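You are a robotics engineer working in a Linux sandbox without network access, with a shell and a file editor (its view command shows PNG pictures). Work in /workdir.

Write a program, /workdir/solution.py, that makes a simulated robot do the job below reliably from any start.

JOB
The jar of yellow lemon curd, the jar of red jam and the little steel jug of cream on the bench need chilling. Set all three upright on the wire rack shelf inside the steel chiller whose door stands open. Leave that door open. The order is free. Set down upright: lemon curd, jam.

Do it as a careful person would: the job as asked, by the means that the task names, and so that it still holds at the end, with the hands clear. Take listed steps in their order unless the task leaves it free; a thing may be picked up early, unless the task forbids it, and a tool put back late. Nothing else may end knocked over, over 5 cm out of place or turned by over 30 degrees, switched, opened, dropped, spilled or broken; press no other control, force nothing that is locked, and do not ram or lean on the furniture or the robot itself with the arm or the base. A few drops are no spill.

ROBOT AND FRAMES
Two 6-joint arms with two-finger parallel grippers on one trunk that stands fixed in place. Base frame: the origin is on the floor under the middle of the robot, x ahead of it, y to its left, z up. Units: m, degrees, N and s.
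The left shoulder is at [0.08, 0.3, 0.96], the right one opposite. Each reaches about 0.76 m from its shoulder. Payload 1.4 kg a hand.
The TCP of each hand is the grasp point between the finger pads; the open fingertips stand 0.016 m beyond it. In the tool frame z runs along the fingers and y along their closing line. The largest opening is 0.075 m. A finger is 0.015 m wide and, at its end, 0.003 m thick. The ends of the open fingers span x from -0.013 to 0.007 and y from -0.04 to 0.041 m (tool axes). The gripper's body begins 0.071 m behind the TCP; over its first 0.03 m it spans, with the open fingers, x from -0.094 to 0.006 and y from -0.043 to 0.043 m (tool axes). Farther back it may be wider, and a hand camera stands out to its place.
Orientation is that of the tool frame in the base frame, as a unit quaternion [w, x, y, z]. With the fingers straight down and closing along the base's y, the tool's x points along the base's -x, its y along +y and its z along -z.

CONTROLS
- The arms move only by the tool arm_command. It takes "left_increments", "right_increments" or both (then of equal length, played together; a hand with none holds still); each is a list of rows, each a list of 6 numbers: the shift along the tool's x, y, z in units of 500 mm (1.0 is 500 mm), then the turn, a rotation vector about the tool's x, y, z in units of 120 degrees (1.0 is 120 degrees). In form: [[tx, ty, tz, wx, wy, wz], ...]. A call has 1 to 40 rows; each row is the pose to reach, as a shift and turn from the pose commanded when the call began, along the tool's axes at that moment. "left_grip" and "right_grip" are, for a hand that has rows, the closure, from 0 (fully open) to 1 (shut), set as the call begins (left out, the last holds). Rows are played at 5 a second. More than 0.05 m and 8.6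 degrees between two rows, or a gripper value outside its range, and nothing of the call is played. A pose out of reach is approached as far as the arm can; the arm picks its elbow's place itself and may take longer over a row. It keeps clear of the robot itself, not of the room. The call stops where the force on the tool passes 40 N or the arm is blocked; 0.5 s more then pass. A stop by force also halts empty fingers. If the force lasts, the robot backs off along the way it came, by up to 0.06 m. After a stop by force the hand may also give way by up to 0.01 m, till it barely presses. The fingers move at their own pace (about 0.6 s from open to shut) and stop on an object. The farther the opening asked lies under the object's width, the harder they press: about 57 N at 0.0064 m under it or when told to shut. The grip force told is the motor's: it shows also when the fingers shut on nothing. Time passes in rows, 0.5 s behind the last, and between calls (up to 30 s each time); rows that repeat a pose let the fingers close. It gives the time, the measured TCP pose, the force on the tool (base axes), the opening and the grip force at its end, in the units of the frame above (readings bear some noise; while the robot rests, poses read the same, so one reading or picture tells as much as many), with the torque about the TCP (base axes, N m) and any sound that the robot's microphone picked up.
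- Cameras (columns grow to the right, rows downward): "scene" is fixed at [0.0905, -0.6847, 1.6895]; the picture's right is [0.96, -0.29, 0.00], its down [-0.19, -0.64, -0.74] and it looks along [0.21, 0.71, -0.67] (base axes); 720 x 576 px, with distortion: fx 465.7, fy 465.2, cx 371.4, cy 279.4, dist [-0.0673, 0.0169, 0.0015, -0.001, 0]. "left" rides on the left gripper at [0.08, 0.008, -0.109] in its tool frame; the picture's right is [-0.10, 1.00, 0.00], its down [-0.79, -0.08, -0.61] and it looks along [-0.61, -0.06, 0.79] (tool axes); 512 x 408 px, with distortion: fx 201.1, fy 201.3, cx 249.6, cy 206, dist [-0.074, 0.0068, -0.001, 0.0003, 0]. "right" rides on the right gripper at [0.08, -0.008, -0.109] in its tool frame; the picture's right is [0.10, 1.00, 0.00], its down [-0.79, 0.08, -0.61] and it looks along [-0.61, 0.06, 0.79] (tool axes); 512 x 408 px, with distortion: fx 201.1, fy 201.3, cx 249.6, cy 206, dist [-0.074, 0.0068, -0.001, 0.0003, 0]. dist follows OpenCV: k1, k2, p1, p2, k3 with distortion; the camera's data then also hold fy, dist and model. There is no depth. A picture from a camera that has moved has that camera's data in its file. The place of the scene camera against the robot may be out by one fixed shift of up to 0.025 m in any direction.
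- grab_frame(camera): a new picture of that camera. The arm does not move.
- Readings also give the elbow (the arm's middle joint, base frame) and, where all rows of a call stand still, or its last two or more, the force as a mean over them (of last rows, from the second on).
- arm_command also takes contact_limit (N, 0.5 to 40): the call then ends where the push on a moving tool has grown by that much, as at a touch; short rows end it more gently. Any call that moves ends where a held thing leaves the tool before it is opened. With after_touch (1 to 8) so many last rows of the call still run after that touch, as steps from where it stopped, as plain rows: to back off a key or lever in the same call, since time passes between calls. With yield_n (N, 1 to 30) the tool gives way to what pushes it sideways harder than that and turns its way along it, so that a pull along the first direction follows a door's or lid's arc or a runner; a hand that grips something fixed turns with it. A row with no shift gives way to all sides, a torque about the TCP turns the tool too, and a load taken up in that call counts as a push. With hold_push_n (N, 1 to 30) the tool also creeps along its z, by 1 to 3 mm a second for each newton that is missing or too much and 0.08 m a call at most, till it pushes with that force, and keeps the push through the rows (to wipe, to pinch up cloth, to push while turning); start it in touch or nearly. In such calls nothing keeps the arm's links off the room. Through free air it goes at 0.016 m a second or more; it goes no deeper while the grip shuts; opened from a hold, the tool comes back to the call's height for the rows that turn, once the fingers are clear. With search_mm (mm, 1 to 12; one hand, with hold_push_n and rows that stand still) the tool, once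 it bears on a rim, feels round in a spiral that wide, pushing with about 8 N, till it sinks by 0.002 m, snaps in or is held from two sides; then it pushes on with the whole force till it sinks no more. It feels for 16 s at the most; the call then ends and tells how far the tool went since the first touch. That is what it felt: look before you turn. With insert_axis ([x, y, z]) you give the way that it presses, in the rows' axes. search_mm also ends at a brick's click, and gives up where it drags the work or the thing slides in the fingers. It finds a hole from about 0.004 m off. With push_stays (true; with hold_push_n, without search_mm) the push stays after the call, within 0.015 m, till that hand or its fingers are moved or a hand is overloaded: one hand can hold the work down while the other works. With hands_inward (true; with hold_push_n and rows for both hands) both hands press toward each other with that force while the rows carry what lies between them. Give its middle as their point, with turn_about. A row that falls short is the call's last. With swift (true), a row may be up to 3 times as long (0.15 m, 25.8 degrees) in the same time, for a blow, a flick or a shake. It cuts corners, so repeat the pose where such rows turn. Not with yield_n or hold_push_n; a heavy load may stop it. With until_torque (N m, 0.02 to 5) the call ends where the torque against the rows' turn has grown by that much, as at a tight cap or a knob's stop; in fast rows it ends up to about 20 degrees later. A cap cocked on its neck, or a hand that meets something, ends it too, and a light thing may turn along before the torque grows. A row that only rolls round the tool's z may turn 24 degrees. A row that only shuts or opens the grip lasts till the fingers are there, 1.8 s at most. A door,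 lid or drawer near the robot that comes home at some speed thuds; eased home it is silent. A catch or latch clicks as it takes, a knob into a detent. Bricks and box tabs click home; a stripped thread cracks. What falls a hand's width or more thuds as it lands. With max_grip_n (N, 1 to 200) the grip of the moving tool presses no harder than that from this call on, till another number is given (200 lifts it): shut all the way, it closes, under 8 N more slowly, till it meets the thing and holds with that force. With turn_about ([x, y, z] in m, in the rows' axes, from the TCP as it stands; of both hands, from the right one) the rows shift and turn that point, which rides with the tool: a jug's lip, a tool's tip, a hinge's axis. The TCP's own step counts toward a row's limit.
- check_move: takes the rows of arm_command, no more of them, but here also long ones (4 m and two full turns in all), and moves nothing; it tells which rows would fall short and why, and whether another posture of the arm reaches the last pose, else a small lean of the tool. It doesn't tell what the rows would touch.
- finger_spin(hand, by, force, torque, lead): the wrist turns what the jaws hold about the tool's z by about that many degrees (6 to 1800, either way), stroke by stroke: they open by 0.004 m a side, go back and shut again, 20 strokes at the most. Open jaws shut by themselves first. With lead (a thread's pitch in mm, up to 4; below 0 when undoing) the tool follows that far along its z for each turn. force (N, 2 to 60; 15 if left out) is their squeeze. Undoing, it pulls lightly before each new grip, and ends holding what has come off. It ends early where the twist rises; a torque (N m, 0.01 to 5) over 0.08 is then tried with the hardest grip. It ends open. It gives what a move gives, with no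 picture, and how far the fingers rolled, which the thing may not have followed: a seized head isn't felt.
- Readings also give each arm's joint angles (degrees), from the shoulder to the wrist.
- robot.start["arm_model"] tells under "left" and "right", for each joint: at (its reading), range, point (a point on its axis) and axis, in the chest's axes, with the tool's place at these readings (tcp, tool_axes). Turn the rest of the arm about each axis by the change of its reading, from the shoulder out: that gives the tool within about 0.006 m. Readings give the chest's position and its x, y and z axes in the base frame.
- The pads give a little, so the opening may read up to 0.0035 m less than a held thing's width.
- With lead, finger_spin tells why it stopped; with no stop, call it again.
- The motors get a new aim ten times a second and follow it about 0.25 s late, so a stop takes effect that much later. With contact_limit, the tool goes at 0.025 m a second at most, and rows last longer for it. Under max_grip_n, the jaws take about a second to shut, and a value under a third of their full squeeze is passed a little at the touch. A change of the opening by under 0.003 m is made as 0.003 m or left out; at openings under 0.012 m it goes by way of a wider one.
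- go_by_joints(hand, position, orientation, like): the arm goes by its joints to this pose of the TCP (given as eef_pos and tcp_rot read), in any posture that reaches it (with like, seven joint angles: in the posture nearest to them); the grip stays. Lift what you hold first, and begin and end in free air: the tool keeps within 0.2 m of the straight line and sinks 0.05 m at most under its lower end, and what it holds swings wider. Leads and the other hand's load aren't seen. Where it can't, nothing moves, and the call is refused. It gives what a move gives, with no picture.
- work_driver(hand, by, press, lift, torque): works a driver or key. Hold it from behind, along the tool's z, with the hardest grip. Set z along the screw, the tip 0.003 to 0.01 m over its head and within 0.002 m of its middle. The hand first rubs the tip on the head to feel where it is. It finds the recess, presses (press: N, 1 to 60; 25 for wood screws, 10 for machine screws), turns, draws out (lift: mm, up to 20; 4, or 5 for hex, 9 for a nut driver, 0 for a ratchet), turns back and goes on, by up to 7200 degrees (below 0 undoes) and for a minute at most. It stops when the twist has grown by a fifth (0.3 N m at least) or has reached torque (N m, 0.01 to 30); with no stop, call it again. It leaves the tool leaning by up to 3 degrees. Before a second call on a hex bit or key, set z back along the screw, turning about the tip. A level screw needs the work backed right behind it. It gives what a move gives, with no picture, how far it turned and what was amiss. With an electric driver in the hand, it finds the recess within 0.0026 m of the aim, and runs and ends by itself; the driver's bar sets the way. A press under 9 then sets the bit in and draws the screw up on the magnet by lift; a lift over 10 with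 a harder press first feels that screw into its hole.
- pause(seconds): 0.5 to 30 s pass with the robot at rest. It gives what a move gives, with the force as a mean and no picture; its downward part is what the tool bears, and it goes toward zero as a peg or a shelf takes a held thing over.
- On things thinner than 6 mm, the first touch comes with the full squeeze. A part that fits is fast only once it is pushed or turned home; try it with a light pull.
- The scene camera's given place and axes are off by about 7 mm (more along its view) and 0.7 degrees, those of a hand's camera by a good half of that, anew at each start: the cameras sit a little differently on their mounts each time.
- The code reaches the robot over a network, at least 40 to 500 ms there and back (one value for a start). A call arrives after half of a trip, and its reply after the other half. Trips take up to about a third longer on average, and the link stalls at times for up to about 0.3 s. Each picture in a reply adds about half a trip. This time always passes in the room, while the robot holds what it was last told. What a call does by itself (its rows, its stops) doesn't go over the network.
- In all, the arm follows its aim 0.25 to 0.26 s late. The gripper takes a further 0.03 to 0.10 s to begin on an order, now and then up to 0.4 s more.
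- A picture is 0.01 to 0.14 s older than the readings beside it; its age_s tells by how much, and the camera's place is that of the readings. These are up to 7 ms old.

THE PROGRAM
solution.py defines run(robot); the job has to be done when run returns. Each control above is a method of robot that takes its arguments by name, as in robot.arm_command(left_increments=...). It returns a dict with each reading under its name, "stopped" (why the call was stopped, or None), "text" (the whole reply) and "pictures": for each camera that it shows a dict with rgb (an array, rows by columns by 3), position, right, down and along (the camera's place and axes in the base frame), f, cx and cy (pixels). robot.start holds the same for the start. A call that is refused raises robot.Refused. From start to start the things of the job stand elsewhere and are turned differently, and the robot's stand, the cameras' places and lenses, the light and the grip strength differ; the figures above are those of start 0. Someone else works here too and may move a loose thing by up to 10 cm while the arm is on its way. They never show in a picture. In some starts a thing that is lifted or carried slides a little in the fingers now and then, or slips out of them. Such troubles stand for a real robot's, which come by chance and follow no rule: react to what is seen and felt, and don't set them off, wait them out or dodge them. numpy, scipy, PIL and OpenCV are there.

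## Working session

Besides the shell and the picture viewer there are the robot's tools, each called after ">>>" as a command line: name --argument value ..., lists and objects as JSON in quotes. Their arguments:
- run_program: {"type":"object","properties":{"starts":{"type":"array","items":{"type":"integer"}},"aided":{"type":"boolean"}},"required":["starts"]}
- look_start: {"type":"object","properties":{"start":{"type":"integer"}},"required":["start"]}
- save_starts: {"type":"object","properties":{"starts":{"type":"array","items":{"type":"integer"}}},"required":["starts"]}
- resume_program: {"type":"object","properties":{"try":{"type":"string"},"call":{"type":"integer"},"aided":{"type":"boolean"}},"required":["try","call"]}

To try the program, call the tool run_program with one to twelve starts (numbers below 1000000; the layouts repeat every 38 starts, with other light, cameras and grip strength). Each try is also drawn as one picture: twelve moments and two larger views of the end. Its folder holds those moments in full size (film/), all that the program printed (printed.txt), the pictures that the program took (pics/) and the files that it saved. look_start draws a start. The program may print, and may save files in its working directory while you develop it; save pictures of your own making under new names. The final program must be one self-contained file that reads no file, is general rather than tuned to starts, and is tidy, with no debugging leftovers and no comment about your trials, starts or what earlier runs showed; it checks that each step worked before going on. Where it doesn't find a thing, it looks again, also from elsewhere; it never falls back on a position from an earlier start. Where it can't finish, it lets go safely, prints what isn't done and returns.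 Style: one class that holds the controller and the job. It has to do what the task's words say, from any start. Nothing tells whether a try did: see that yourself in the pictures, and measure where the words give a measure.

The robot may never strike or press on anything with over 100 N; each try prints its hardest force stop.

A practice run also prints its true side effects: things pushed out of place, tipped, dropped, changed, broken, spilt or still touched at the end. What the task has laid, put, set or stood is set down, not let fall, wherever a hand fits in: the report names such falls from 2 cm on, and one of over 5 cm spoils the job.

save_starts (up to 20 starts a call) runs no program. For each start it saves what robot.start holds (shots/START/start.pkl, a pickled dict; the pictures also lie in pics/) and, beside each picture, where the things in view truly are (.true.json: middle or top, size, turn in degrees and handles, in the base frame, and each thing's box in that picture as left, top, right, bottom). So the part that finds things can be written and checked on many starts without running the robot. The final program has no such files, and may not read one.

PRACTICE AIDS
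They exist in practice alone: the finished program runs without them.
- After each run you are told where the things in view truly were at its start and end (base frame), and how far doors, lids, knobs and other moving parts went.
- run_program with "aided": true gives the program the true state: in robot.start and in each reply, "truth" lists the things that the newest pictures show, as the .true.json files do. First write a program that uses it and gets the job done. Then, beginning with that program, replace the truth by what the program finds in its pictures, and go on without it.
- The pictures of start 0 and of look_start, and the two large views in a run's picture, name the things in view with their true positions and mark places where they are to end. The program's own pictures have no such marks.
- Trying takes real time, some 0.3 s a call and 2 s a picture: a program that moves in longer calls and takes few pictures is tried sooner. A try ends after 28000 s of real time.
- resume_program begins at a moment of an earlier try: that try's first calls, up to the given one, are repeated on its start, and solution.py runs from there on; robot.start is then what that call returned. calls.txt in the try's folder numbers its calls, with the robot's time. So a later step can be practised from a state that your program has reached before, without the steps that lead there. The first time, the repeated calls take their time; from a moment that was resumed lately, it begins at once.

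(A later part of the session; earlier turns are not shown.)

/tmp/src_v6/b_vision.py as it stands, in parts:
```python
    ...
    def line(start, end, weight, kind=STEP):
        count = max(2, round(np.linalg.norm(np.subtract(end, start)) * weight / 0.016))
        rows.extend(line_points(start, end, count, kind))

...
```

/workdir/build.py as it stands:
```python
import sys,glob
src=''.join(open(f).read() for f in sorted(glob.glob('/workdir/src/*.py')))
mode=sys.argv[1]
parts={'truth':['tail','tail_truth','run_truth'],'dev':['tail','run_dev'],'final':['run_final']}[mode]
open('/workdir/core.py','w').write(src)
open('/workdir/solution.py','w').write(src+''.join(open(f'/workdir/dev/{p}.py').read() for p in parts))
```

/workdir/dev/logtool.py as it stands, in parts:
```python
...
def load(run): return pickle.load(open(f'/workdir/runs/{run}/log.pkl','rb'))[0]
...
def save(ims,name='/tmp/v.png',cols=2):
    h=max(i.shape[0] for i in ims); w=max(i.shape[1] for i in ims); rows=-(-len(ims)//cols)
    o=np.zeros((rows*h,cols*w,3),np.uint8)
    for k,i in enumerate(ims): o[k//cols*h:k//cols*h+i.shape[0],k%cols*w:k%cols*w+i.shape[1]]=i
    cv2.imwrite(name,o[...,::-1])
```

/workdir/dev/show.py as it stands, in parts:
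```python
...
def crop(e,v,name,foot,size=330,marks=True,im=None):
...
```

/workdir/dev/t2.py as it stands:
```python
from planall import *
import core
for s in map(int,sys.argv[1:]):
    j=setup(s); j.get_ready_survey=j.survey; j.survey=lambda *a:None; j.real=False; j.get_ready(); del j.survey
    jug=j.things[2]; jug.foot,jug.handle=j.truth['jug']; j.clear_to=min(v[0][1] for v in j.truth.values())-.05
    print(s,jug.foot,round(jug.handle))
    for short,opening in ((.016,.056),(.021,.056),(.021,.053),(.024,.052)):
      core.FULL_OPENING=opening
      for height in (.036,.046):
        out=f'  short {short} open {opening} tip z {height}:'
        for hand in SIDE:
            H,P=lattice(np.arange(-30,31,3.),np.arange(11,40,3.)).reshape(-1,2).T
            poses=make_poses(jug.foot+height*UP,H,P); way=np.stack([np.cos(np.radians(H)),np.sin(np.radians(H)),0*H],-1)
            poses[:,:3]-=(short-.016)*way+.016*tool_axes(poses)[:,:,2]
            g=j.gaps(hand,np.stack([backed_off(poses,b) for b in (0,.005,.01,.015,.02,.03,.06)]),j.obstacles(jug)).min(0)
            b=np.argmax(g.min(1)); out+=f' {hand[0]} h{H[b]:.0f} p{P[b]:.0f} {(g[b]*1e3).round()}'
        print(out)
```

>>> resume_program --try "056_start1007" --call 172 --aided true

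```text
start 1007: the program crashed; ended at 189 s after 1 calls; force stops 0; side effects: little jug is still touched; picture: runs/058_start1007/film.png
truly, at the start (base frame, m): little milk jug middle [0.491, 0.218, 0.93], turned 99.0 degrees; lemon curd jar middle [0.501, 0.367, 0.957], turned 147.0 degrees; strawberry jam jar middle [0.495, 0.074, 0.957], turned 92.0 degrees; right dough roll middle [0.5, -0.161, 0.92], turned 90.0 degrees; small dough roll tray middle [0.5, -0.111, 0.906], turned -90.0 degrees; left dough roll middle [0.5, -0.061, 0.92], turned 90.0 degrees; dough prover door middle [0.598, -0.251, 1.106], turned to 0.0 degrees (shut 0.0, open 100.0); prover water dish middle [0.69, -0.34, 0.968], turned 90.0 degrees; water jug middle [0.536, -0.597, 0.965], turned -130.0 degrees; blast chiller door middle [0.296, 0.569, 1.105], turned to 90.0 degrees (shut 0.0, open 100.0); spare lids drawer middle [0.624, 0.33, 0.711], slid to 0.0 (shut 0.0, open 0.42); bulk cupboard left door middle [0.478, -0.208, 0.501], turned to 0.0 degrees (shut 0.0, open 100.0)
truly, at the end (base frame, m): little milk jug middle [0.509, 0.227, 0.993], turned 120.0 degrees; blast chiller shelf top [0.75, 0.34, 1.06], turned 90.0 degrees; lemon curd jar middle [0.647, 0.466, 1.117], turned 153.0 degrees; strawberry jam jar middle [0.651, 0.339, 1.117], turned 97.0 degrees; left dough roll middle [0.5, -0.061, 0.92], turned 90.0 degrees; right dough roll middle [0.5, -0.161, 0.92], turned 90.0 degrees; spare lids drawer middle [0.624, 0.33, 0.711], slid to 0.0 (shut 0.0, open 0.42); small dough roll tray middle [0.5, -0.111, 0.906], turned -90.0 degrees; blast chiller switch middle [0.575, 0.17, 1.346], turned to 0.0 degrees (shut 0.0, open 24.0);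 dough prover door middle [0.598, -0.251, 1.106], turned to 0.0 degrees (shut 0.0, open 100.0); blast chiller door middle [0.296, 0.569, 1.105], turned to 90.0 degrees (shut 0.0, open 100.0)
truly, parts that move: dough prover door turns from 0 (shut) to 100 (open) degrees: 0 at the start, 0 to 0 on the way, 0 at the end; blast chiller door turns from 0 (shut) to 100 (open) degrees: 90 at the start, 90 to 90 on the way, 90 at the end; spare lids drawer slides from 0 (shut) to 420 (open) mm: 0 at the start, 0 to 0 on the way, 0 at the end; bulk cupboard left door turns from 0 (shut) to 100 (open) degrees: 0 at the start, 0 to 0 on the way, 0 at the end; blast chiller switch turns from 0 (shut) to 24 (open) degrees: 0 at the start, 0 to 0 on the way, 0 at the end; mint leaves drawer slides from 0 (shut) to 115 (open) mm: 0 at the start, 0 to 0 on the way, 0 at the end
time_s: 189.1
left_eef_pos: [0.5039, 0.2205, 1.0131]
left_tcp_rot: [0.599, 0.221, 0.754, -0.153]
left_contact_force: [4.0, 0.8, -2.6]
left_wrist_torque: [-0.01, -0.11, -0.07]
left_gripper_width: 0.0475
left_grip_force: 13.4
left_joint angles: [0.7, -1.2, 0.0, 130.5, -23.6, 60.9, -9.8]
left_elbow: [0.0741, 0.3, 1.2241]
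right_eef_pos: [0.2348, -0.2643, 1.0825]
right_tcp_rot: [0.424, -0.246, 0.863, 0.119]
right_contact_force: [0.3, -0.4, 0.3]
right_wrist_torque: [-0.05, -0.02, -0.04]
right_gripper_width: 0.075
right_grip_force: 0.0
right_joint angles: [-12.5, -47.8, 0.0, 119.0, 65.9, 56.5, -30.9]
right_elbow: [-0.111, -0.262, 1.1371]
left joints allow a turn about the tool's z of: [110.0, -130.0]
chest position: [-0.0003, -0.0001, 0.9599]
chest axes: [[1.0, 0.0, 0.0], [0.0, 1.0, 0.0], [0.0, 0.0, 1.0]]
Traceback (most recent call last):
  File "solution.py", line 11, in run
    print(cam, r['time_s'], t['centre'], 'yaw', t['yaw'], 'tilt', t['tilt'])
               ~^^^^^^^^^^
KeyError: 'time_s'
```

```bash
cd /workdir && cat > solution.py <<'E'
import numpy as np


def run(robot):
    s = robot.start
    print(s['stopped'], [l for l in s['text'].split('\n') if l.startswith(('heard', 'time'))])
    for h in ('left', 'right'):
        print(h, s[h + '_eef_pos'], s[h + '_gripper_width'], s[h + '_grip_force'])
    for cam in ('scene', 'left', 'right'):
        r = robot.grab_frame(camera=cam)
        for t in r.get('truth') or []:
            if 'milk' in t['name']:
                print(cam, t['centre'], 'yaw', t['yaw'], 'tilt', t['tilt'])
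E
```

```text
(no output)
```

>>> resume_program --try "057_start1018" --call 207 --aided true

```text
start 1018: the program ran to its end; ended at 234 s after 3 calls; force stops 0; side effects: spilled 40 ml or g; little jug was dropped, not set down; something was spilt; picture: runs/059_start1018/film.png
truly, at the start (base frame, m): little milk jug middle [0.446, -0.189, 0.93], turned 24.0 degrees; lemon curd jar middle [0.435, -0.015, 0.957], turned -169.0 degrees; strawberry jam jar middle [0.426, -0.301, 0.957], turned -21.0 degrees; left dough roll middle [0.4, -0.417, 0.92], turned 90.0 degrees; right dough roll middle [0.4, -0.517, 0.92], turned 90.0 degrees; small dough roll tray middle [0.4, -0.467, 0.906], turned -90.0 degrees; blast chiller door middle [0.196, 0.469, 1.105], turned to 90.0 degrees (shut 0.0, open 100.0); dough prover door middle [0.498, -0.351, 1.106], turned to 0.0 degrees (shut 0.0, open 100.0); water jug middle [0.436, -0.697, 0.965], turned -130.0 degrees; prover water dish middle [0.59, -0.44, 0.968], turned 90.0 degrees; spare lids drawer middle [0.524, 0.23, 0.711], slid to 0.0 (shut 0.0, open 0.42); dough prover switch middle [0.505, -0.51, 1.346], turned to 0.0 degrees (shut 0.0, open 24.0); blast chiller switch middle [0.475, 0.07, 1.346], turned to 0.0 degrees (shut 0.0, open 24.0)
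truly, at the end (base frame, m): blast chiller shelf top [0.65, 0.24, 1.06], turned 90.0 degrees; lemon curd jar middle [0.557, 0.366, 1.117], turned -172.0 degrees; strawberry jam jar middle [0.559, 0.118, 1.117], turned -2.0 degrees; dough prover door middle [0.498, -0.351, 1.106], turned to 0.0 degrees (shut 0.0, open 100.0); left dough roll middle [0.4, -0.417, 0.92], turned 90.0 degrees; small dough roll tray middle [0.4, -0.467, 0.906], turned -90.0 degrees; right dough roll middle [0.4, -0.517, 0.92], turned 90.0 degrees; blast chiller switch middle [0.475, 0.07, 1.346], turned to 0.0 degrees (shut 0.0, open 24.0); prover water dish middle [0.59, -0.44, 0.968], turned 90.0 degrees; spare lids drawer middle [0.524, 0.23, 0.711], slid to 0.0 (shut 0.0, open 0.42)
truly, parts that move: blast chiller door turns from 0 (shut) to 100 (open) degrees: 90 at the start, 90 to 90 on the way, 90 at the end; dough prover door turns from 0 (shut) to 100 (open) degrees: 0 at the start, 0 to 0 on the way, 0 at the end; spare lids drawer slides from 0 (shut) to 420 (open) mm: 0 at the start, 0 to 0 on the way, 0 at the end; dough prover switch turns from 0 (shut) to 24 (open) degrees: 0 at the start, 0 to 0 on the way, 0 at the end; blast chiller switch turns from 0 (shut) to 24 (open) degrees: 0 at the start, 0 to 0 on the way, 0 at the end
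stopped in row 4 (left hand): the held thing left the tool; the commanded pose is now the measured one ['time_s: 233.3', 'heard: thud']
left [0.4019, -0.0903, 1.0032] 0.0297 0.1
right [0.2305, -0.2597, 1.0846] 0.075 0.1
scene [0.504, -0.41, 0.038] yaw -54.0 tilt 34
left [0.52, -0.435, 0.038] yaw -52.0 tilt 61
```

>>> resume_program --try "057_start1015" --call 209 --aided true

```text
start 1015: the program ran to its end; ended at 273 s after 3 calls; force stops 0; side effects: none; picture: runs/060_start1015/film.png
truly, at the start (base frame, m): little milk jug middle [0.454, -0.159, 0.93], turned -86.0 degrees; blast chiller shelf top [0.65, 0.24, 1.06], turned 90.0 degrees; lemon curd jar middle [0.413, -0.003, 0.957], turned -106.0 degrees; strawberry jam jar middle [0.416, -0.266, 0.957], turned -168.0 degrees; left dough roll middle [0.4, -0.399, 0.92], turned 90.0 degrees; small dough roll tray middle [0.4, -0.449, 0.906], turned -90.0 degrees; right dough roll middle [0.4, -0.499, 0.92], turned 90.0 degrees; spare lids drawer middle [0.524, 0.23, 0.711], slid to 0.0 (shut 0.0, open 0.42); blast chiller door middle [0.196, 0.469, 1.105], turned to 90.0 degrees (shut 0.0, open 100.0); dough prover door middle [0.498, -0.351, 1.106], turned to 0.0 degrees (shut 0.0, open 100.0); prover water dish middle [0.59, -0.44, 0.968], turned 90.0 degrees; water jug middle [0.436, -0.697, 0.965], turned -130.0 degrees; bulk cupboard left door middle [0.378, -0.308, 0.501], turned to 0.0 degrees (shut 0.0, open 100.0)
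truly, at the end (base frame, m): little milk jug middle [0.409, -0.15, 0.93], turned -79.0 degrees; blast chiller shelf top [0.65, 0.24, 1.06], turned 90.0 degrees; lemon curd jar middle [0.557, 0.364, 1.117], turned -98.0 degrees; strawberry jam jar middle [0.551, 0.115, 1.117], turned -149.0 degrees; blast chiller door middle [0.196, 0.469, 1.105], turned to 90.0 degrees (shut 0.0, open 100.0); dough prover door middle [0.498, -0.351, 1.106], turned to 0.0 degrees (shut 0.0, open 100.0); left dough roll middle [0.4, -0.399, 0.92], turned 90.0 degrees; small dough roll tray middle [0.4, -0.449, 0.906], turned -90.0 degrees; prover water dish middle [0.59, -0.44, 0.968], turned 90.0 degrees; right dough roll middle [0.4, -0.499, 0.92], turned 90.0 degrees; blast chiller switch middle [0.475, 0.07, 1.346], turned to 0.0 degrees (shut 0.0, open 24.0); mint leaves drawer middle [0.128, 0.439, 1.462], slid to 0.0 (shut 0.0, open 0.115)
truly, parts that move: spare lids drawer slides from 0 (shut) to 420 (open) mm: 0 at the start, 0 to 0 on the way, 0 at the end; blast chiller door turns from 0 (shut) to 100 (open) degrees: 90 at the start, 90 to 90 on the way, 90 at the end; dough prover door turns from 0 (shut) to 100 (open) degrees: 0 at the start, 0 to 0 on the way, 0 at the end; bulk cupboard left door turns from 0 (shut) to 100 (open) degrees: 0 at the start, 0 to 0 on the way, 0 at the end; blast chiller switch turns from 0 (shut) to 24 (open) degrees: 0 at the start, 0 to 0 on the way, 0 at the end; mint leaves drawer slides from 0 (shut) to 115 (open) mm: 0 at the start, 0 to 0 on the way, 0 at the end
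stopped in row 4 (right hand): the held thing left the tool; the commanded pose is now the measured one ['time_s: 272.5']
left [0.2242, 0.2605, 1.0908] 0.075 0.0
right [0.4038, -0.1537, 0.9976] 0.0332 0.0
scene [0.409, -0.15, 0.93] yaw -79.0 tilt 0
left [0.409, -0.15, 0.93] yaw -79.0 tilt 0
right [0.409, -0.15, 0.93] yaw -79.0 tilt 0
```

>>> resume_program --try "057_start1013" --call 105 --aided true

```text
start 1013: the program ran to its end; ended at 129 s after 3 calls; force stops 0; side effects: spilled 6 ml or g; something was spilt; picture: runs/061_start1013/film.png
truly, at the start (base frame, m): little milk jug middle [0.472, -0.141, 0.93], turned 13.0 degrees; lemon curd jar middle [0.435, 0.006, 0.957], turned 75.0 degrees; strawberry jam jar middle [0.493, -0.248, 0.957], turned 157.0 degrees; left dough roll middle [0.45, -0.364, 0.92], turned 90.0 degrees; small dough roll tray middle [0.45, -0.414, 0.906], turned -90.0 degrees; right dough roll middle [0.45, -0.464, 0.92], turned 90.0 degrees; blast chiller door middle [0.246, 0.519, 1.105], turned to 90.0 degrees (shut 0.0, open 100.0); spare lids drawer middle [0.574, 0.28, 0.711], slid to 0.0 (shut 0.0, open 0.42); dough prover door middle [0.548, -0.301, 1.106], turned to 0.0 degrees (shut 0.0, open 100.0); prover water dish middle [0.64, -0.39, 0.968], turned 90.0 degrees; water jug middle [0.486, -0.647, 0.965], turned -130.0 degrees; bulk cupboard left door middle [0.428, -0.258, 0.501], turned to 0.0 degrees (shut 0.0, open 100.0)
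truly, at the end (base frame, m): little milk jug middle [0.464, -0.056, 0.93], turned 5.0 degrees; blast chiller shelf top [0.7, 0.29, 1.06], turned 90.0 degrees; lemon curd jar middle [0.603, 0.161, 1.117], turned 77.0 degrees; strawberry jam jar middle [0.493, -0.248, 0.957], turned 157.0 degrees; dough prover door middle [0.548, -0.301, 1.106], turned to 0.0 degrees (shut 0.0, open 100.0); left dough roll middle [0.45, -0.364, 0.92], turned 90.0 degrees; small dough roll tray middle [0.45, -0.414, 0.906], turned -90.0 degrees; right dough roll middle [0.45, -0.464, 0.92], turned 90.0 degrees; prover water dish middle [0.64, -0.39, 0.968], turned 90.0 degrees; blast chiller switch middle [0.525, 0.12, 1.346], turned to 0.0 degrees (shut 0.0, open 24.0)
truly, parts that move: blast chiller door turns from 0 (shut) to 100 (open) degrees: 90 at the start, 90 to 90 on the way, 90 at the end; spare lids drawer slides from 0 (shut) to 420 (open) mm: 0 at the start, 0 to 0 on the way, 0 at the end; dough prover door turns from 0 (shut) to 100 (open) degrees: 0 at the start, 0 to 0 on the way, 0 at the end; bulk cupboard left door turns from 0 (shut) to 100 (open) degrees: 0 at the start, 0 to 0 on the way, 0 at the end; blast chiller switch turns from 0 (shut) to 24 (open) degrees: 0 at the start, 0 to 0 on the way, 0 at the end; mint leaves drawer slides from 0 (shut) to 115 (open) mm: 0 at the start, 0 to 0 on the way, 0 at the end
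stopped in row 1 (left hand): the held thing left the tool; the commanded pose is now the measured one ['time_s: 128.6']
left [0.46, -0.0523, 1.0013] 0.029 0.0
right [0.2351, -0.2609, 1.0829] 0.075 0.1
scene [0.464, -0.056, 0.93] yaw 5.0 tilt 0
left [0.464, -0.056, 0.93] yaw 5.0 tilt 0
right [0.464, -0.056, 0.93] yaw 5.0 tilt 0
```

```bash
cd /workdir && python build.py final && cat dev/routes.py | head -60; cat dev/scenes.py | head -60; for r in runs/053_start1[12]*; do grep -B0 -A0 "PLAN jug\|route put" $r/log.txt | grep -A1 "PLAN jug" | grep "route put" | cut -c1-260; done
```

```text
from planall import *
P=pickle.load(open('/tmp/problems.pkl','rb')); a,step=int(sys.argv[1]),int(sys.argv[2])
j=setup(1); R=[]; t0=time.time()
for k,(s,h,goal,wary,poses,things,held,clear,axes,origin) in list(enumerate(P))[a::step]:
    j.P,j.things,j.clear_to,j.axes,j.origin=poses,things,clear,axes,origin; j.busy=h; j.held=next((t for t in things if t.name==held),None); j.worst=[]; t1=time.time()
    try: r=j.route(h,goal,wary)
    except RuntimeError: print(k,s,h,held,'no way'); continue
    G=j.gaps(h,subdivide([poses[h],poses[h],*r],.005),j.obstacles(j.held),j.held); ends=np.minimum(np.minimum(G[0],G[-1]),.03); loss=ends-G.min(0)
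    L=path_length(np.diff([poses[h],*r],axis=0)).sum()-path_length(goal-poses[h])
    R.append((G.min(),loss.max(),L,bool(held)))
    if held and k%9==0: print(k,s,held,poses[h][:4],np.array(r)[:,:4].round(2).tolist())
    if loss.max()>0.007 or L>.5: print(k,s,h,held,'gaps',(G.min(0)*1e3).round(),'ends',(ends*1e3).round(),f'extra {L:.2f} t {time.time()-t1:.1f}')
R=np.array(R)
for held in (0,1):
    r=R[R[:,3]==held]; print('held',held,len(r),'gap pct',np.percentile(r[:,0]*1e3,[0,5,25,50]).round(),'loss',np.percentile(r[:,1]*1e3,[50,75,95,100]).round(),'len',np.percentile(r[:,2],[50,95]).round(2))
print((time.time()-t0)/len(R),'s each')
# cache registered scene views of the saved shots as log-like entries
from logtool import *
import os; os.chdir('/workdir')
import lib,json
NAMES={'lemon curd':'lemon curd jar','jam':'strawberry jam jar','jug':'little milk jug'}
out=[]
for s in lib.ALL:
    p=lib.start(s)['pictures']['scene']; r=find_chiller(p,np.random.default_rng(0)); yaw,o=lib.room(s)
    if r is None: print(s,'NONE'); continue
    v=r[2]; T=lib.truth(s); tr={}
    for n in NAMES:
        t=T.get(NAMES[n])
        if t is None: tr[n]=None; continue
        c=np.array(t['centre']); c[2]=.9
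        if n=='jug': a=np.radians(t['yaw']); c-=0.0095*np.array([np.cos(a),np.sin(a),0])
        tr[n]=(turn('z',-np.degrees(yaw))@(c-o),t['yaw']-np.degrees(yaw),0)
    q={k:x for k,x in p.items() if k!='rgb'}; q['png']=cv2.imencode('.png',p['rgb'])[1]
    dy=np.degrees(np.arctan2(r[0][1,0],r[0][0,0])-yaw); do=np.linalg.norm(r[1]-o)
    if abs(dy)>1.5 or do>.03: print(s,dy,do)
    out.append(dict(camera='scene',picture=q,position=v.position,axes=v.axes,fitted=True,free=np.packbits(v.free),stage=f's{s}',held=None,truth=tr,fresh=[n for n in tr if tr[n]]))
os.makedirs('runs/000_scenes',exist_ok=True); pickle.dump((out,[]),open('runs/000_scenes/log.pkl','wb'))
```

```bash
cd /workdir && cat dev/planall.py; cat > dev/carry.py <<'E'
import glob,pickle,numpy as np,sys,os
np.set_printoptions(suppress=True,linewidth=220)
for f in sorted(glob.glob(f'runs/{sys.argv[1]}*/log.pkl')):
    log,calls=pickle.load(open(f,'rb')); prev=None; line=''
    for t,h,st,goal,pose,lead,w,F,held in calls:
        if held and not prev: t0=t; line=f'{f[9:-8]} {held[:3]} {h[0]} h{pose[3]:.0f}: '
        if held and pose[0]<-0.02 and line: line+=f'({pose[0]*1e3:.0f},{pose[1]*1e3:.0f},{(pose[2]-(0.938 if held=="jug" else 1.0))*1e3:.0f}) '
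        if prev and not held:
            if prev==sys.argv[2]: print(line[:260])
        prev=held
E
python dev/carry.py 05[235] jug
```

```text
import sys,time,pickle,copy; sys.path.insert(0,'/workdir')
from core import *
import lib
from t2 import truefoot,NAMES
np.set_printoptions(suppress=True,linewidth=200,precision=3)
class Ideal(ChillerJob):
    def calibrate(self,h): return None
    def pose(self,h): return self.P[h].copy()
    def follow(self,h,n,*a): self.P[h]=np.array(n[-1]); self.low=min(self.low,0)
    def settle(self,h,g,*a): self.P[h]=np.array(g)
    def send(self,h,p,l): self.P[h]=np.array(p[-1])
    def set_fingers(self,h,c): pass
    def opening(self,h): return getattr(self.hold,'width',0)
    def find_room(self): pass
    def survey(self,*a):
        for t in self.things: t.seen=True
        self.clear_to=min([t.foot[1]-.05 for t in self.things if not t.on_rack]+[self.clear_to or 0])
    def look(self,*a): pass
    def locate(self,v,t): t.seen=True
    def look_closely(self,h,t): return True
    def measure_sag(self,h): return 0.002
    def route(self,h,goal,wary=False):
        if self.problems is not None: self.problems.append(copy.deepcopy((self.s,h,goal,wary,self.P,self.things,self.held and self.held.name,self.clear_to,self.axes,self.origin)))
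        r=super().route(h,goal,wary) if self.real else [goal]
        if self.real:
            g=self.gaps(h,subdivide([self.P[h],*r],.005),self.obstacles(self.held),self.held); self.worst.append((g.min(),g.min(0).argmin(),min(g[0].min(),g[-1].min())))
        return r
    def pick(self,h,t,grip):
        self.now=t; self.g=self.gaps(h,grip[None],self.obstacles(t),opening=self.hold.opening).min(); super().pick(h,t,grip)
    def draw_out(self,h,t,grip):
        m=self.move; g=self.gaps(h,grip[None],self.obstacles(t),opening=0.0)
        self.out+=f' | {t.name[:3]} {h[0]} {m.risk:.2f} DRAW h{grip[3]:.0f} p{grip[4]:.0f} g{(g*1e3).round().astype(int).tolist()}'
        super().draw_out(h,t,grip)
    def put(self,h,target):
        t=self.held; m=self.move; g2=self.gaps(h,target[None],self.obstacles(t)).min()
        self.out+=f' | {t.name[:3]} {h[0]} {m.risk:.2f} h{m.grip[3]:.0f} p{m.grip[4]:.0f} g{self.g*1e3:.0f} {"" if target[2]>RACK else "RELAY"}y{target[1]:.2f} h{target[3]:.0f} g{g2*1e3:.0f}'
        super().put(h,target)
    def plan(self,first=None): self.move=super().plan(first); return self.move
def setup(s,real=True,problems=None):
    st=lib.start(s); j=Ideal(SimpleNamespace(start=st,Refused=KeyError)); yaw,o=lib.room(s); j.axes=turn('z',np.degrees(yaw)); j.origin=o
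    j.P={h:ChillerJob.pose(j,h) for h in SIDE}; j.s=s; j.low=0; j.real=real; j.problems=problems; j.worst=[]; j.out=f'{s:2d}'
    T=lib.truth(s); j.truth={t.name:(truefoot(T,t.name,yaw,o),T[NAMES[t.name]]['yaw']-np.degrees(yaw)) for t in j.things}
    return j
def play(j):
    j.get_ready_survey=j.survey; j.survey=lambda *a:None; j.get_ready(); del j.survey
    for t in j.things: t.foot,t.handle=j.truth[t.name]
    j.survey()
    for _ in range(9):
        if j.finished: break
        j.attempt(j.advance)
if __name__=='__main__':
  real=sys.argv[1]=='real'; problems=[]
  for s in [int(a) for a in sys.argv[2:]] or lib.STARTS:
    t0=time.time(); j=setup(s,real,problems); play(j)
    print(j.out,'' if j.finished else 'UNFINISHED',*([f'routes {min(j.worst)[0]*1e3:.0f}/{min(j.worst)[1]}/{min(j.worst)[2]*1e3:.0f}'] if real else []),f'{time.time()-t0:.0f}s',flush=True)
  if len(sys.argv)==2: pickle.dump(problems,open('/tmp/problems.pkl','wb'))
start108 jug l h30: (-41,-114,3) (-41,-115,15) (-49,-114,32) (-76,-66,60) (-69,-25,111) (-66,-1,176) (-66,2,181) (-66,0,182) (-25,1,187) 
start109 jug l h-0: (-57,-291,1) (-58,-291,7) (-57,-291,13) (-55,-292,23) (-72,-207,54) (-75,-125,64) (-65,-59,111) (-64,0,169) (-66,-0,178) (-67,1,172) (-31,1,172) 
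start111 jug l h-54: (-94,-451,2) (-94,-450,3) (-94,-452,7) (-94,-452,14) (-94,-452,23) (-81,-370,58) (-76,-252,49) (-78,-143,47) (-74,-41,67) (-71,50,120) (-65,119,177) (-66,117,177) (-66,118,177) (-66,118,175) (-30,120,168) 
start112 jug l h-18: (-88,-130,0) (-87,-130,10) 
start112 jug l h-18: (-86,-129,3) (-85,-129,14) (-82,-130,30) (-68,-132,114) (-65,-125,182) (-67,-124,180) (-67,-124,176) (-27,-125,170) 
start113 jug l h-36: (-28,-344,6) (-27,-346,8) (-27,-346,12) (-41,-346,23) (-53,-344,25) (-70,-341,59) (-81,-358,35) (-82,-361,35) (-84,-360,36) (-84,-361,25) (-82,-362,22) (-83,-360,17) (-85,-359,10) (-82,-360,6) (-82,-362,5) (-81,-361,5) (-81,-361,5) (-80,-3
start113 jug l h-24: (-83,-360,2) (-81,-361,15) (-80,-364,29) (-73,-277,51) (-76,-173,51) (-71,-96,63) (-69,-43,106) (-67,2,178) (-30,1,177) 
start114 jug r h36: (-62,-111,4) (-63,-112,12) (-62,-110,17) (-62,-111,31) (-68,-127,88) (-64,-124,180) (-69,-123,175) (-65,-125,175) (-23,-128,174) 
start115 jug l h18: (-81,-359,3) (-83,-357,5) (-83,-359,14) (-80,-360,26) (-77,-250,51) (-74,-163,84) (-63,-127,176) (-67,-126,176) (-32,-124,177) 
start120 jug r h-30: (-51,-296,6) (-49,-293,16) (-50,-292,26) (-74,-227,61) (-71,-164,93) (-66,-139,182) (-67,-139,177) (-67,-140,176) (-27,-136,173) 
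start127 jug r h36: (-78,-150,5) (-79,-151,13) (-77,-148,26) (-68,-143,89) (-66,-126,183) (-67,-124,181) (-65,-126,177) (-21,-126,174) 
start147 jug l h6: (-24,-290,1) (-25,-290,12) (-40,-288,21) (-52,-292,28) (-83,-196,43) (-83,-86,47) (-78,1,64) (-71,59,118) (-66,118,176) (-26,122,175) 
start82 jug l h-36: (-49,-289,1) (-52,-286,9) (-49,-288,15) (-50,-288,27) (-74,-317,60) (-79,-284,34) (-83,-280,35) (-85,-278,19) (-84,-278,15) (-84,-279,12) (-82,-283,8) (-83,-281,-1) (-83,-280,-2) (-83,-280,-2) (-83,-280,-2) 
start82 jug l h-12: (-86,-276,3) (-85,-278,14) (-84,-279,27) (-77,-185,48) (-76,-74,47) (-66,-20,95) (-64,-1,179) (-24,1,176) 
start89 jug r h36: (-75,-149,5) (-74,-148,16) (-74,-145,30) (-76,-109,76) (-69,-75,116) (-65,-53,175) (-66,-52,180) (-28,-37,181) 
start116 jug l h-0: (-95,-267,3) (-97,-264,5) (-96,-264,14) (-96,-264,25) (-75,-197,63) (-79,-154,106) (-63,-124,176) (-67,-125,180) (-67,-125,177) (-29,-123,174) 
start117 jug l h-0: (-111,-334,0) (-110,-336,13) (-104,-339,27) (-75,-280,49) (-78,-176,44) (-79,-60,49) (-75,-20,91) (-64,-1,181) (-64,-1,172) (-26,2,170) 
start118 jug r h30: (-73,-94,2) (-73,-95,13) (-71,-92,25) (-66,-108,102) (-63,-124,185) (-65,-126,180) (-69,-124,173) (-29,-126,172) 
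start119 jug l h-66: (-83,-119,4) (-80,-121,16) (-79,-121,26) (-70,-126,49) (-77,-104,48) (-74,-141,50) (-77,-160,49) (-80,-125,40) (-82,-121,37) (-85,-120,43) (-82,-120,43) (-81,-123,28) (-82,-121,21) (-82,-121,14) (-81,-121,8) (-81,-121,8) (-80,-120,8) (-80,
start119 jug r h42: (-76,-119,6) (-76,-119,16) (-75,-118,21) (-76,-117,33) 
start119 jug r h42: (-83,-172,3) (-83,-170,11) (-82,-169,24) (-74,-149,77) (-73,-139,125) (-65,-124,176) (-68,-123,177) (-66,-125,176) (-22,-128,174) 
start121 jug l h36: (-65,-233,4) (-62,-235,14) (-60,-235,25) (-66,-163,98) (-67,-127,169) (-68,-125,176) (-31,-124,180) 
start122 jug r h48: (-85,-190,6) (-85,-190,12) (-83,-188,27) (-77,-170,60) (-69,-142,88) (-62,-134,177) (-64,-128,174) (-66,-130,178) (-67,-133,179) (-31,-134,182) 
start123 jug l h30: (-74,-85,4) (-72,-88,15) (-70,-86,26) (-68,-45,98) (-64,3,167) (-67,1,175) (-66,-1,180) (-66,-0,175) (-31,-2,173) 
start127 jug r h36: (-80,-151,2) (-79,-150,12) (-78,-149,19) (-78,-148,30) 
start158 jug r h66: (-71,-287,9) (-71,-287,11) (-68,-287,24) (-69,-287,49) (-65,-288,52) (-63,-280,39) (-61,-279,20) (-62,-280,11) (-61,-279,9) (-61,-279,2) (-60,-280,2) (-59,-280,2) (-59,-281,2) 
start158 jug l h12: (-65,-280,2) (-65,-279,13) (-64,-280,23) (-78,-199,53) (-80,-92,51) (-79,24,43) (-71,71,102) (-67,119,179) (-66,119,181) (-66,118,173) (-29,118,168) 
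start165 jug r h42: (-74,-151,5) (-74,-151,15) (-73,-149,30) (-74,-142,64) (-80,-123,115) (-64,-126,176) (-66,-125,175) (-22,-125,175) 
start185 jug l h6: (-41,-292,0) (-41,-290,6) (-40,-293,14) (-47,-293,32) (-80,-237,44) (-80,-164,46) (-79,-140,94) (-63,-121,174) (-64,-125,174) (-25,-125,179) 
start89 jug r h36: (-76,-150,5) (-76,-147,16) 
start89 jug r h42: (-83,-157,0) (-81,-155,13) (-81,-154,26) (-75,-154,71) (-79,-145,112) (-64,-123,183) (-66,-123,178) (-66,-126,171) (-28,-129,167) 
start141 jug r h-24: (-34,-390,2) (-31,-388,17) (-38,-387,24) (-52,-388,27) (-82,-417,47) (-82,-404,37) (-85,-399,33) (-83,-400,33) (-83,-400,16) (-82,-401,9) (-83,-401,1) (-82,-399,-2) (-82,-399,-2) (-81,-399,-2) (-81,-399,-2) 
start141 jug l h-30: (-78,-395,0) (-80,-392,8) (-80,-393,10) (-79,-396,24) (-78,-305,52) (-78,-186,48) (-72,-81,60) (-70,-14,98) (-66,11,177) (-66,7,178) (-66,7,176) (-23,1,166) 
start146 jug l h30: (-43,-116,5) (-46,-116,10) (-43,-116,17) (-47,-117,36) 
start146 jug l h36: (-50,-118,7) (-53,-116,10) (-53,-116,14) (-52,-116,28) (-73,-74,51) (-72,-35,96) (-66,-2,184) (-65,-1,176) (-66,2,180) (-66,2,180) (-66,1,182) (-24,-2,194) 
start151 jug l h-36: (-29,-343,3) (-26,-344,9) (-26,-344,14) (-40,-346,26) (-51,-345,27) (-68,-330,56) (-79,-361,43) (-83,-357,33) (-84,-359,36) (-83,-361,24) (-83,-361,19) (-82,-360,12) (-83,-361,4) (-81,-361,2) (-81,-361,2) (-81,-360,2) (-80,-360,2) 
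start151 jug l h-12: (-84,-356,1) (-84,-357,9) (-84,-360,17) (-83,-359,25) (-80,-254,59) (-76,-141,63) (-68,-44,99) (-63,-2,176) (-64,0,183) (-67,1,174) (-33,1,169) 
start157 jug l h-72: (-83,-119,9) (-82,-120,16) (-79,-121,27) (-70,-155,61) (-73,-162,44) (-79,-142,37) (-73,-131,47) (-64,-123,41) (-62,-122,37) (-61,-121,22) (-62,-120,16) (-62,-121,10) (-61,-121,3) (-61,-121,3) (-61,-121,3) (-61,-121,3) 
start157 jug r h30: (-61,-122,0) (-59,-121,16) 
start157 jug r h30: (-61,-119,4) (-62,-120,15) (-60,-119,27) (-60,-111,102) (-67,-126,188) (-67,-124,177) (-67,-123,169) (-66,-124,171) (-66,-125,179) (-66,-125,178) (-22,-130,178) 
start165 jug r h42: (-78,-153,2) (-77,-151,12) (-75,-149,28) (-74,-129,76) (-64,-127,181) (-66,-124,176) (-23,-126,174) 
start203 jug r h42: (-80,-156,2) (-77,-152,11) (-77,-153,24) (-70,-150,71) (-72,-132,129) (-64,-123,176) (-67,-125,173) (-27,-129,172) 
start241 jug l h18: (-83,-145,7) (-81,-149,13) (-80,-150,23) (-75,-189,50) (-79,-210,46) (-66,-234,38) (-59,-242,42) (-63,-238,30) (-63,-238,30) (-63,-238,31) (-62,-240,22) (-62,-239,12) (-63,-239,6) (-62,-239,-0) (-62,-241,-0) (-61,-240,-1) (-61,-240,-1) (-61
start241 jug l h-30: (-61,-237,2) (-61,-236,10) (-60,-238,24) (-74,-228,55) (-70,-186,111) (-66,-150,180) (-66,-143,182) (-66,-146,175) (-28,-140,172) 
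start89 jug r h36: (-77,-150,4) (-75,-149,14) (-74,-148,30) (-71,-134,87) (-64,-125,179) (-66,-125,177) (-29,-126,174) 
```

```bash
cd /workdir && awk '$2>280 && $2<400 {printf "%s:%s%s ", $1, $2, substr($4,1,2)}' runs/057_start1015/calls.txt; python - <<'E'
from PIL import Image, ImageDraw
p='runs/057_start1015/pics/'
names=['250_scene','263_scene','274_left','290_left','292_scene','299_scene','311_scene','321_right','332_right']
W,H=512,408
im=Image.new('RGB',(3*W,3*H))
for i,n in enumerate(names):
    a=Image.open(p+n+'.png').convert('RGB')
    if 'scene' in n: a=a.crop((200,170,560,460))
    a=a.resize((W,H)); ImageDraw.Draw(a).text((5,5),n,fill=(255,255,0))
    im.paste(a,((i%3)*W,(i//3)*H))
im.save('/tmp/m1.png')
E
```

```text
215:280.4ar 216:280.5gr 217:281.1gr 218:281.6gr 219:288.6ar 220:290.0ar 221:291.6ar 222:292.5ar 223:294.6ar 224:296.1ar 225:297.6ar 226:298.9ar 227:300.2ar 228:300.3gr 229:300.9gr 230:301.4gr 231:305.9ar 232:307.1ar 233:308.8ar 234:309.0gr 235:310.8ar 236:312.2ar 237:312.4gr 238:314.1ar 239:315.2ar 240:316.1ar 241:316.3gr 242:318.1ar 243:319.6ar 244:323.1ar 245:324.2ar 246:325.3ar 247:326.2ar 248:327.8ar 249:330.1ar 250:332.1ar 251:333.0ar 252:334.4ar 253:335.7ar 254:336.8ar 255:337.0gr 256:337.5gr 257:337.9gr 258:344.8ar 259:346.3ar 260:347.8ar 261:348.6ar 262:348.9gr 263:349.4gr 264:349.9gr 265:360.2ar 266:361.7ar 267:363.2ar 268:364.8ar 269:366.1ar 270:368.4ar 271:369.8ar 272:371.0ar 273:371.2gr 274:371.9gr 275:372.4gr 276:379.4ar 277:381.1ar 278:381.3gr 279:383.1ar 280:384.4ar 281:385.3ar 282:385.5gr 283:387.1ar 284:388.2ar 285:388.4gr 286:390.1ar 287:391.4ar 288:395.3ar 289:397.0ar 290:398.1ar 291:399.4ar 
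```

View /tmp/m1.png

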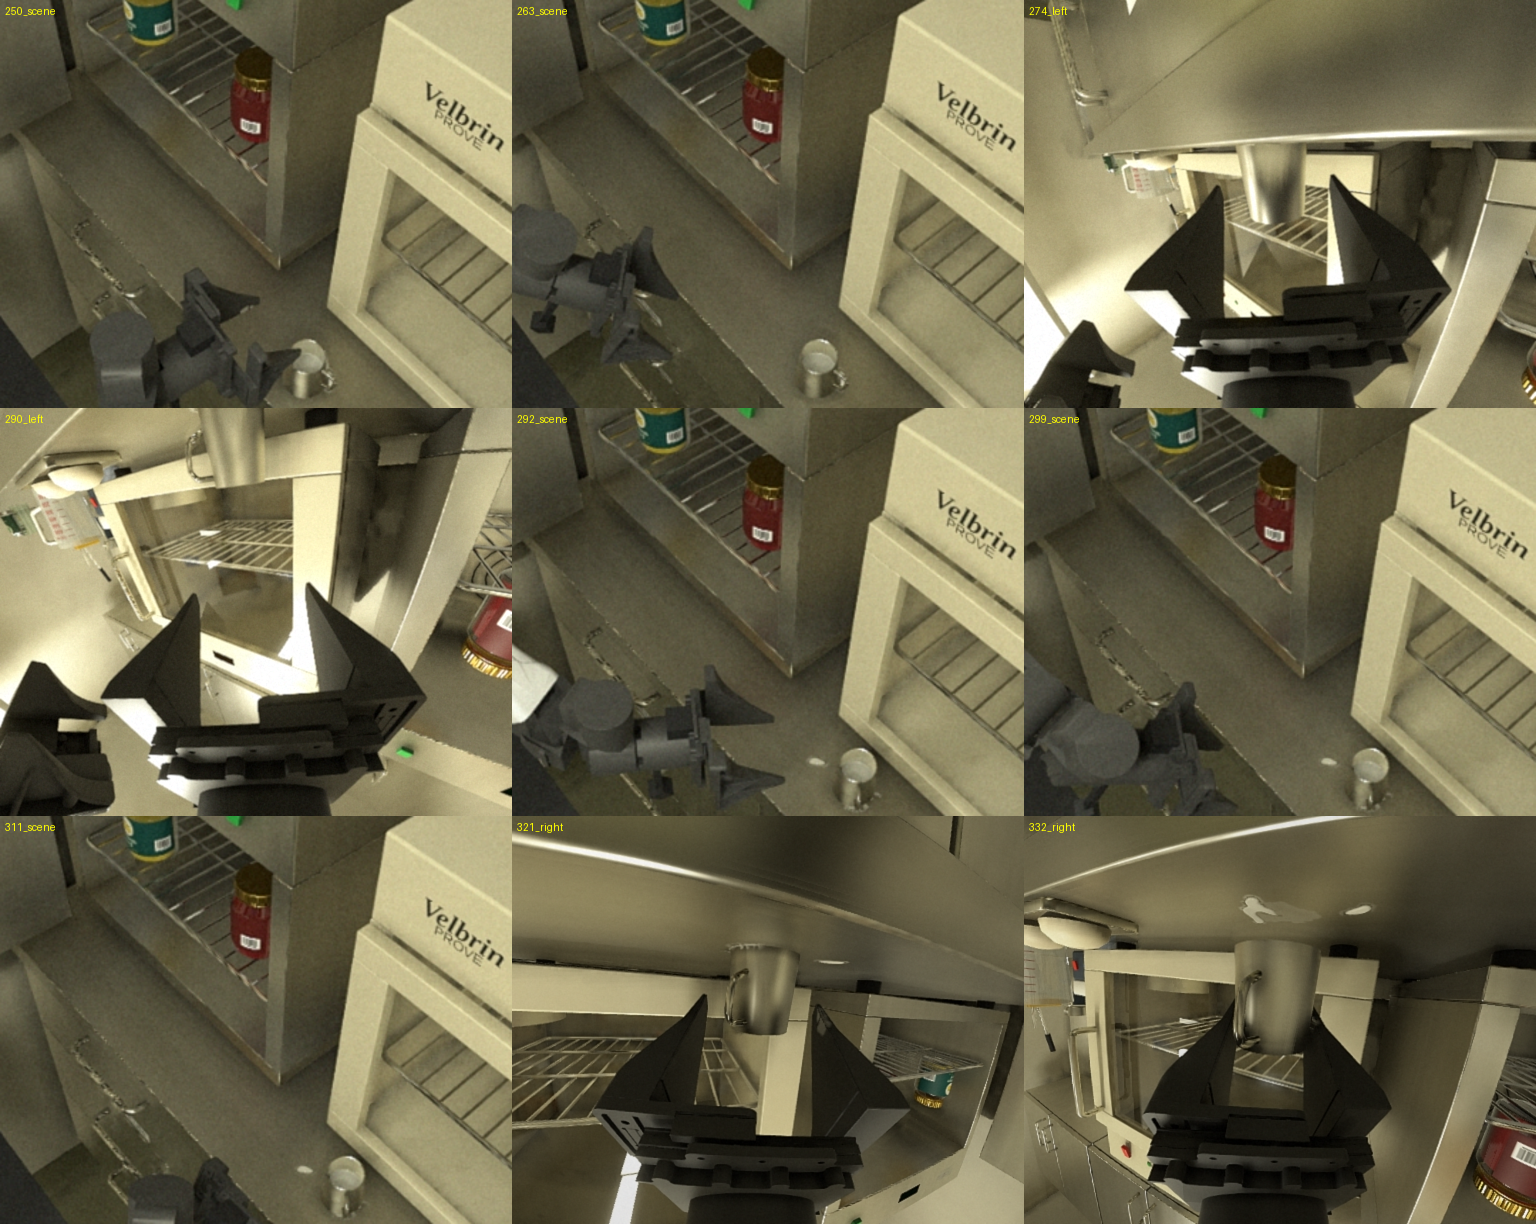

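```bash
cd /workdir && awk '$2>390 && $2<640 {printf "%s:%s%s ", $1, $2, substr($4,1,2)}' runs/057_start1015/calls.txt; python - <<'E'
from PIL import Image, ImageDraw
p='runs/057_start1015/pics/'
names=['353_scene','377_left','391_left','393_scene','415_right','427_right','455_scene','479_left','495_left']
W,H=512,408
im=Image.new('RGB',(3*W,3*H))
for i,n in enumerate(names):
    a=Image.open(p+n+'.png').convert('RGB')
    if 'scene' in n: a=a.crop((200,200,560,490))
    a=a.resize((W,H)); ImageDraw.Draw(a).text((5,5),n,fill=(255,255,0))
    im.paste(a,((i%3)*W,(i//3)*H))
im.save('/tmp/m1.png')
E
```

```text
286:390.1ar 287:391.4ar 288:395.3ar 289:397.0ar 290:398.1ar 291:399.4ar 292:401.3ar 293:402.6ar 294:404.1ar 295:404.3gr 296:405.7ar 297:406.6ar 298:407.6ar 299:408.8ar 300:409.7ar 301:410.6ar 302:411.4ar 303:412.3ar 304:413.2ar 305:415.1ar 306:416.1ar 307:417.2ar 308:418.3ar 309:419.4ar 310:420.4ar 311:421.5ar 312:422.6ar 313:422.8gr 314:423.2gr 315:423.7gr 316:428.1ar 317:429.6ar 318:430.9ar 319:432.1ar 320:434.2ar 321:435.7ar 322:437.1ar 323:438.8ar 324:440.0ar 325:440.2gr 326:440.6gr 327:441.0gr 328:445.5ar 329:446.7ar 330:448.1ar 331:449.8ar 332:450.0gr 333:451.7ar 334:452.7ar 335:453.9ar 336:454.0gr 337:455.6ar 338:456.7ar 339:456.9gr 340:458.6ar 341:459.9ar 342:463.5ar 343:464.6ar 344:465.7ar 345:466.9ar 346:470.8ar 347:473.3ar 348:474.2ar 349:475.6ar 350:476.9ar 351:478.1ar 352:478.3gr 353:478.8gr 354:479.2gr 355:488.4ar 356:489.8ar 357:491.3ar 358:492.6ar 359:493.9ar 360:495.1ar 361:497.3ar 362:498.4ar 363:498.6gr 364:499.0gr 365:499.6gr 366:507.1ar 367:508.6ar 368:510.2ar 369:510.4gr 370:512.2ar 371:513.5ar 372:514.4ar 373:514.5gr 374:516.2ar 375:517.3ar 376:517.5gr 377:519.3ar 378:520.6ar 379:524.3ar 380:525.5ar 381:526.5ar 382:527.6ar 383:528.7ar 384:530.6ar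 385:531.8ar 386:533.1ar 387:533.3gr 388:534.5ar 389:536.0ar 390:536.8ar 391:537.7ar 392:538.6ar 393:539.8ar 394:540.9ar 395:541.7ar 396:542.6ar 397:543.7ar 398:544.8ar 399:545.6ar 400:546.6ar 401:547.4ar 402:548.3ar 403:549.3ar 404:551.2ar 405:552.3ar 406:553.4ar 407:554.5ar 408:555.5ar 409:556.6ar 410:557.7ar 411:558.8ar 412:559.0gr 413:559.4gr 414:559.9gr 415:564.4ar 416:565.9ar 417:567.4ar 418:568.9ar 419:571.0ar 420:572.6ar 421:574.0ar 422:575.3ar 423:576.6ar 424:577.9ar 425:578.0gr 426:578.5gr 427:578.9gr 428:584.0ar 429:585.3ar 430:586.6ar 431:588.3ar 432:588.5gr 433:590.4ar 434:591.6ar 435:591.8gr 436:593.4ar 437:594.5ar 438:594.7gr 439:596.6ar 440:597.9ar 441:601.6ar 442:602.7ar 443:603.8ar 444:604.9ar 445:605.9ar 446:608.2ar 447:609.8ar 448:611.1ar 449:613.4ar 450:615.5ar 451:616.3ar 452:617.5ar 453:617.7gr 454:618.2gr 455:618.6gr 456:628.0ar 457:629.4ar 458:630.7ar 459:632.0ar 460:632.1gr 461:632.5gr 462:633.0gr 463:639.5ar 
```

View /tmp/m1.png

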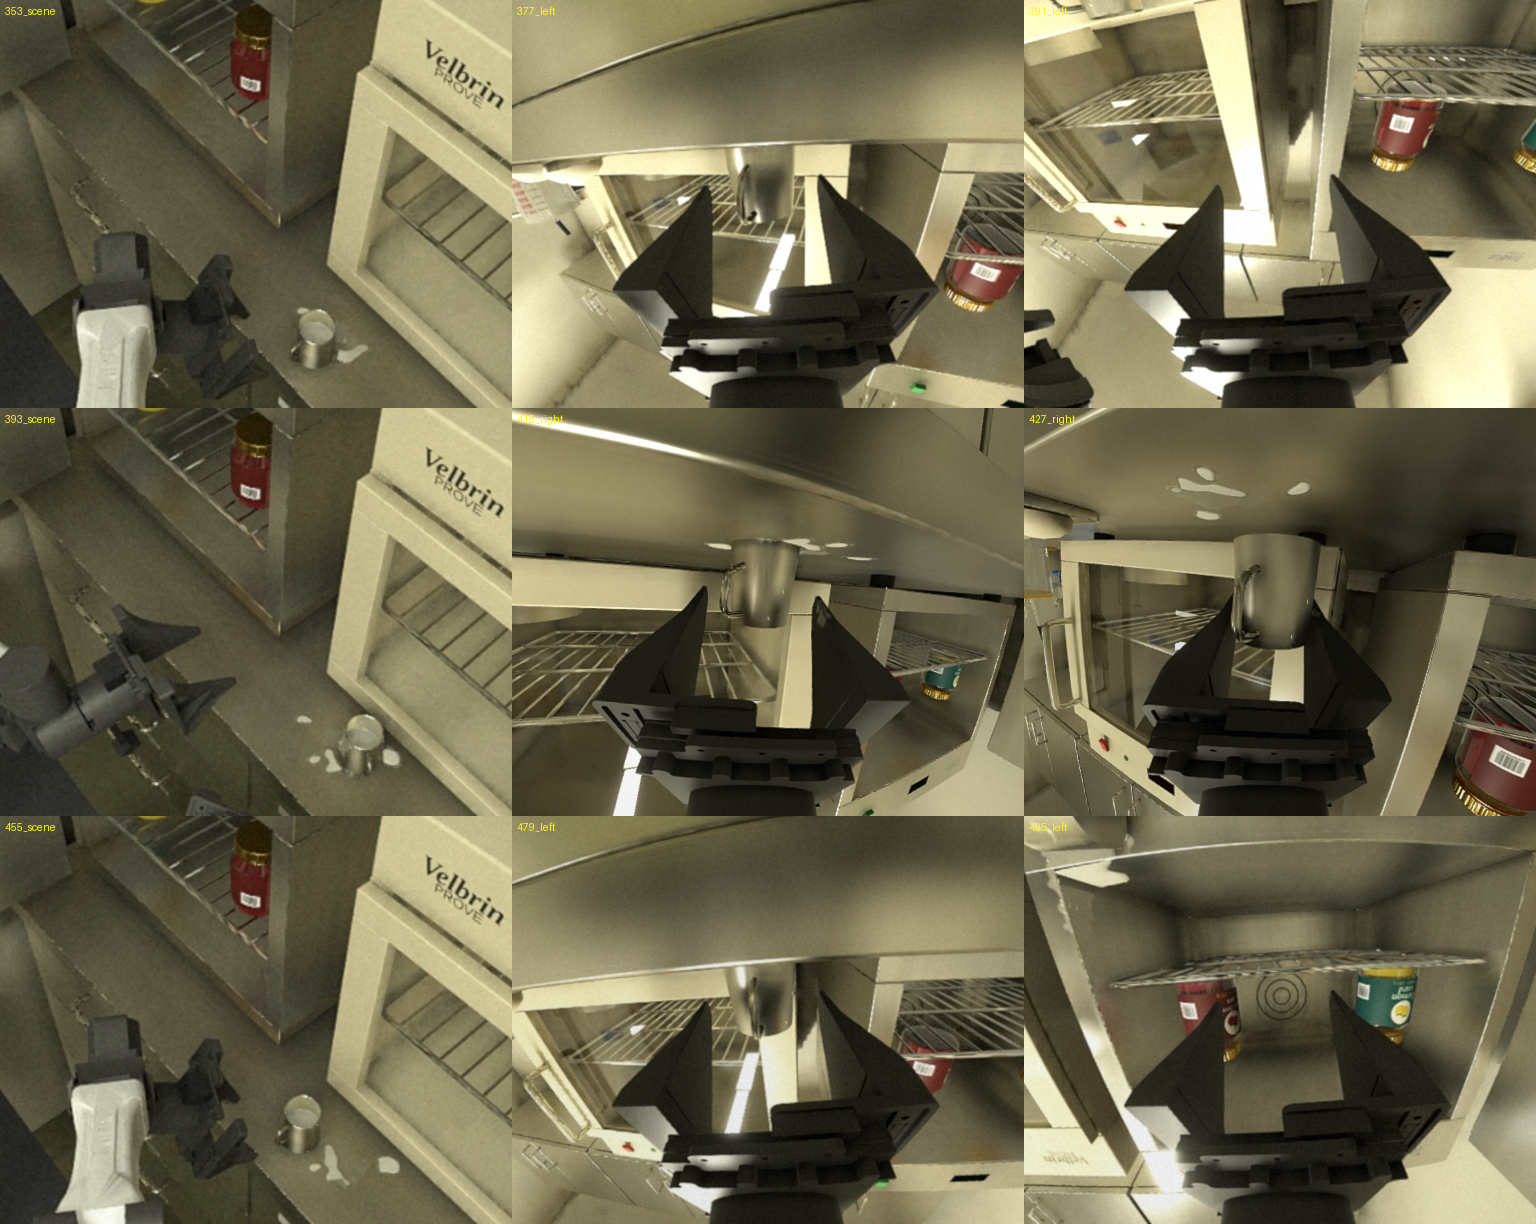

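```bash
cd /workdir && cat > /tmp/probe.py <<'E'
import numpy as np


def run(robot):
    s = robot.start
    print(s['stopped'], [l for l in s['text'].split('\n') if l.startswith(('heard', 'time'))])
    for h in ('left', 'right'):
        print(h, s[h + '_eef_pos'], s[h + '_tcp_rot'], s[h + '_gripper_width'], s[h + '_grip_force'])
    for cam in ('scene', 'left', 'right'):
        r = robot.grab_frame(camera=cam)
        for t in r.get('truth') or []:
            if 'milk' in t['name']:
                print(cam, t['centre'], 'yaw', t['yaw'], 'tilt', t['tilt'])
E
cp /tmp/probe.py solution.py
```

```text
(no output)
```

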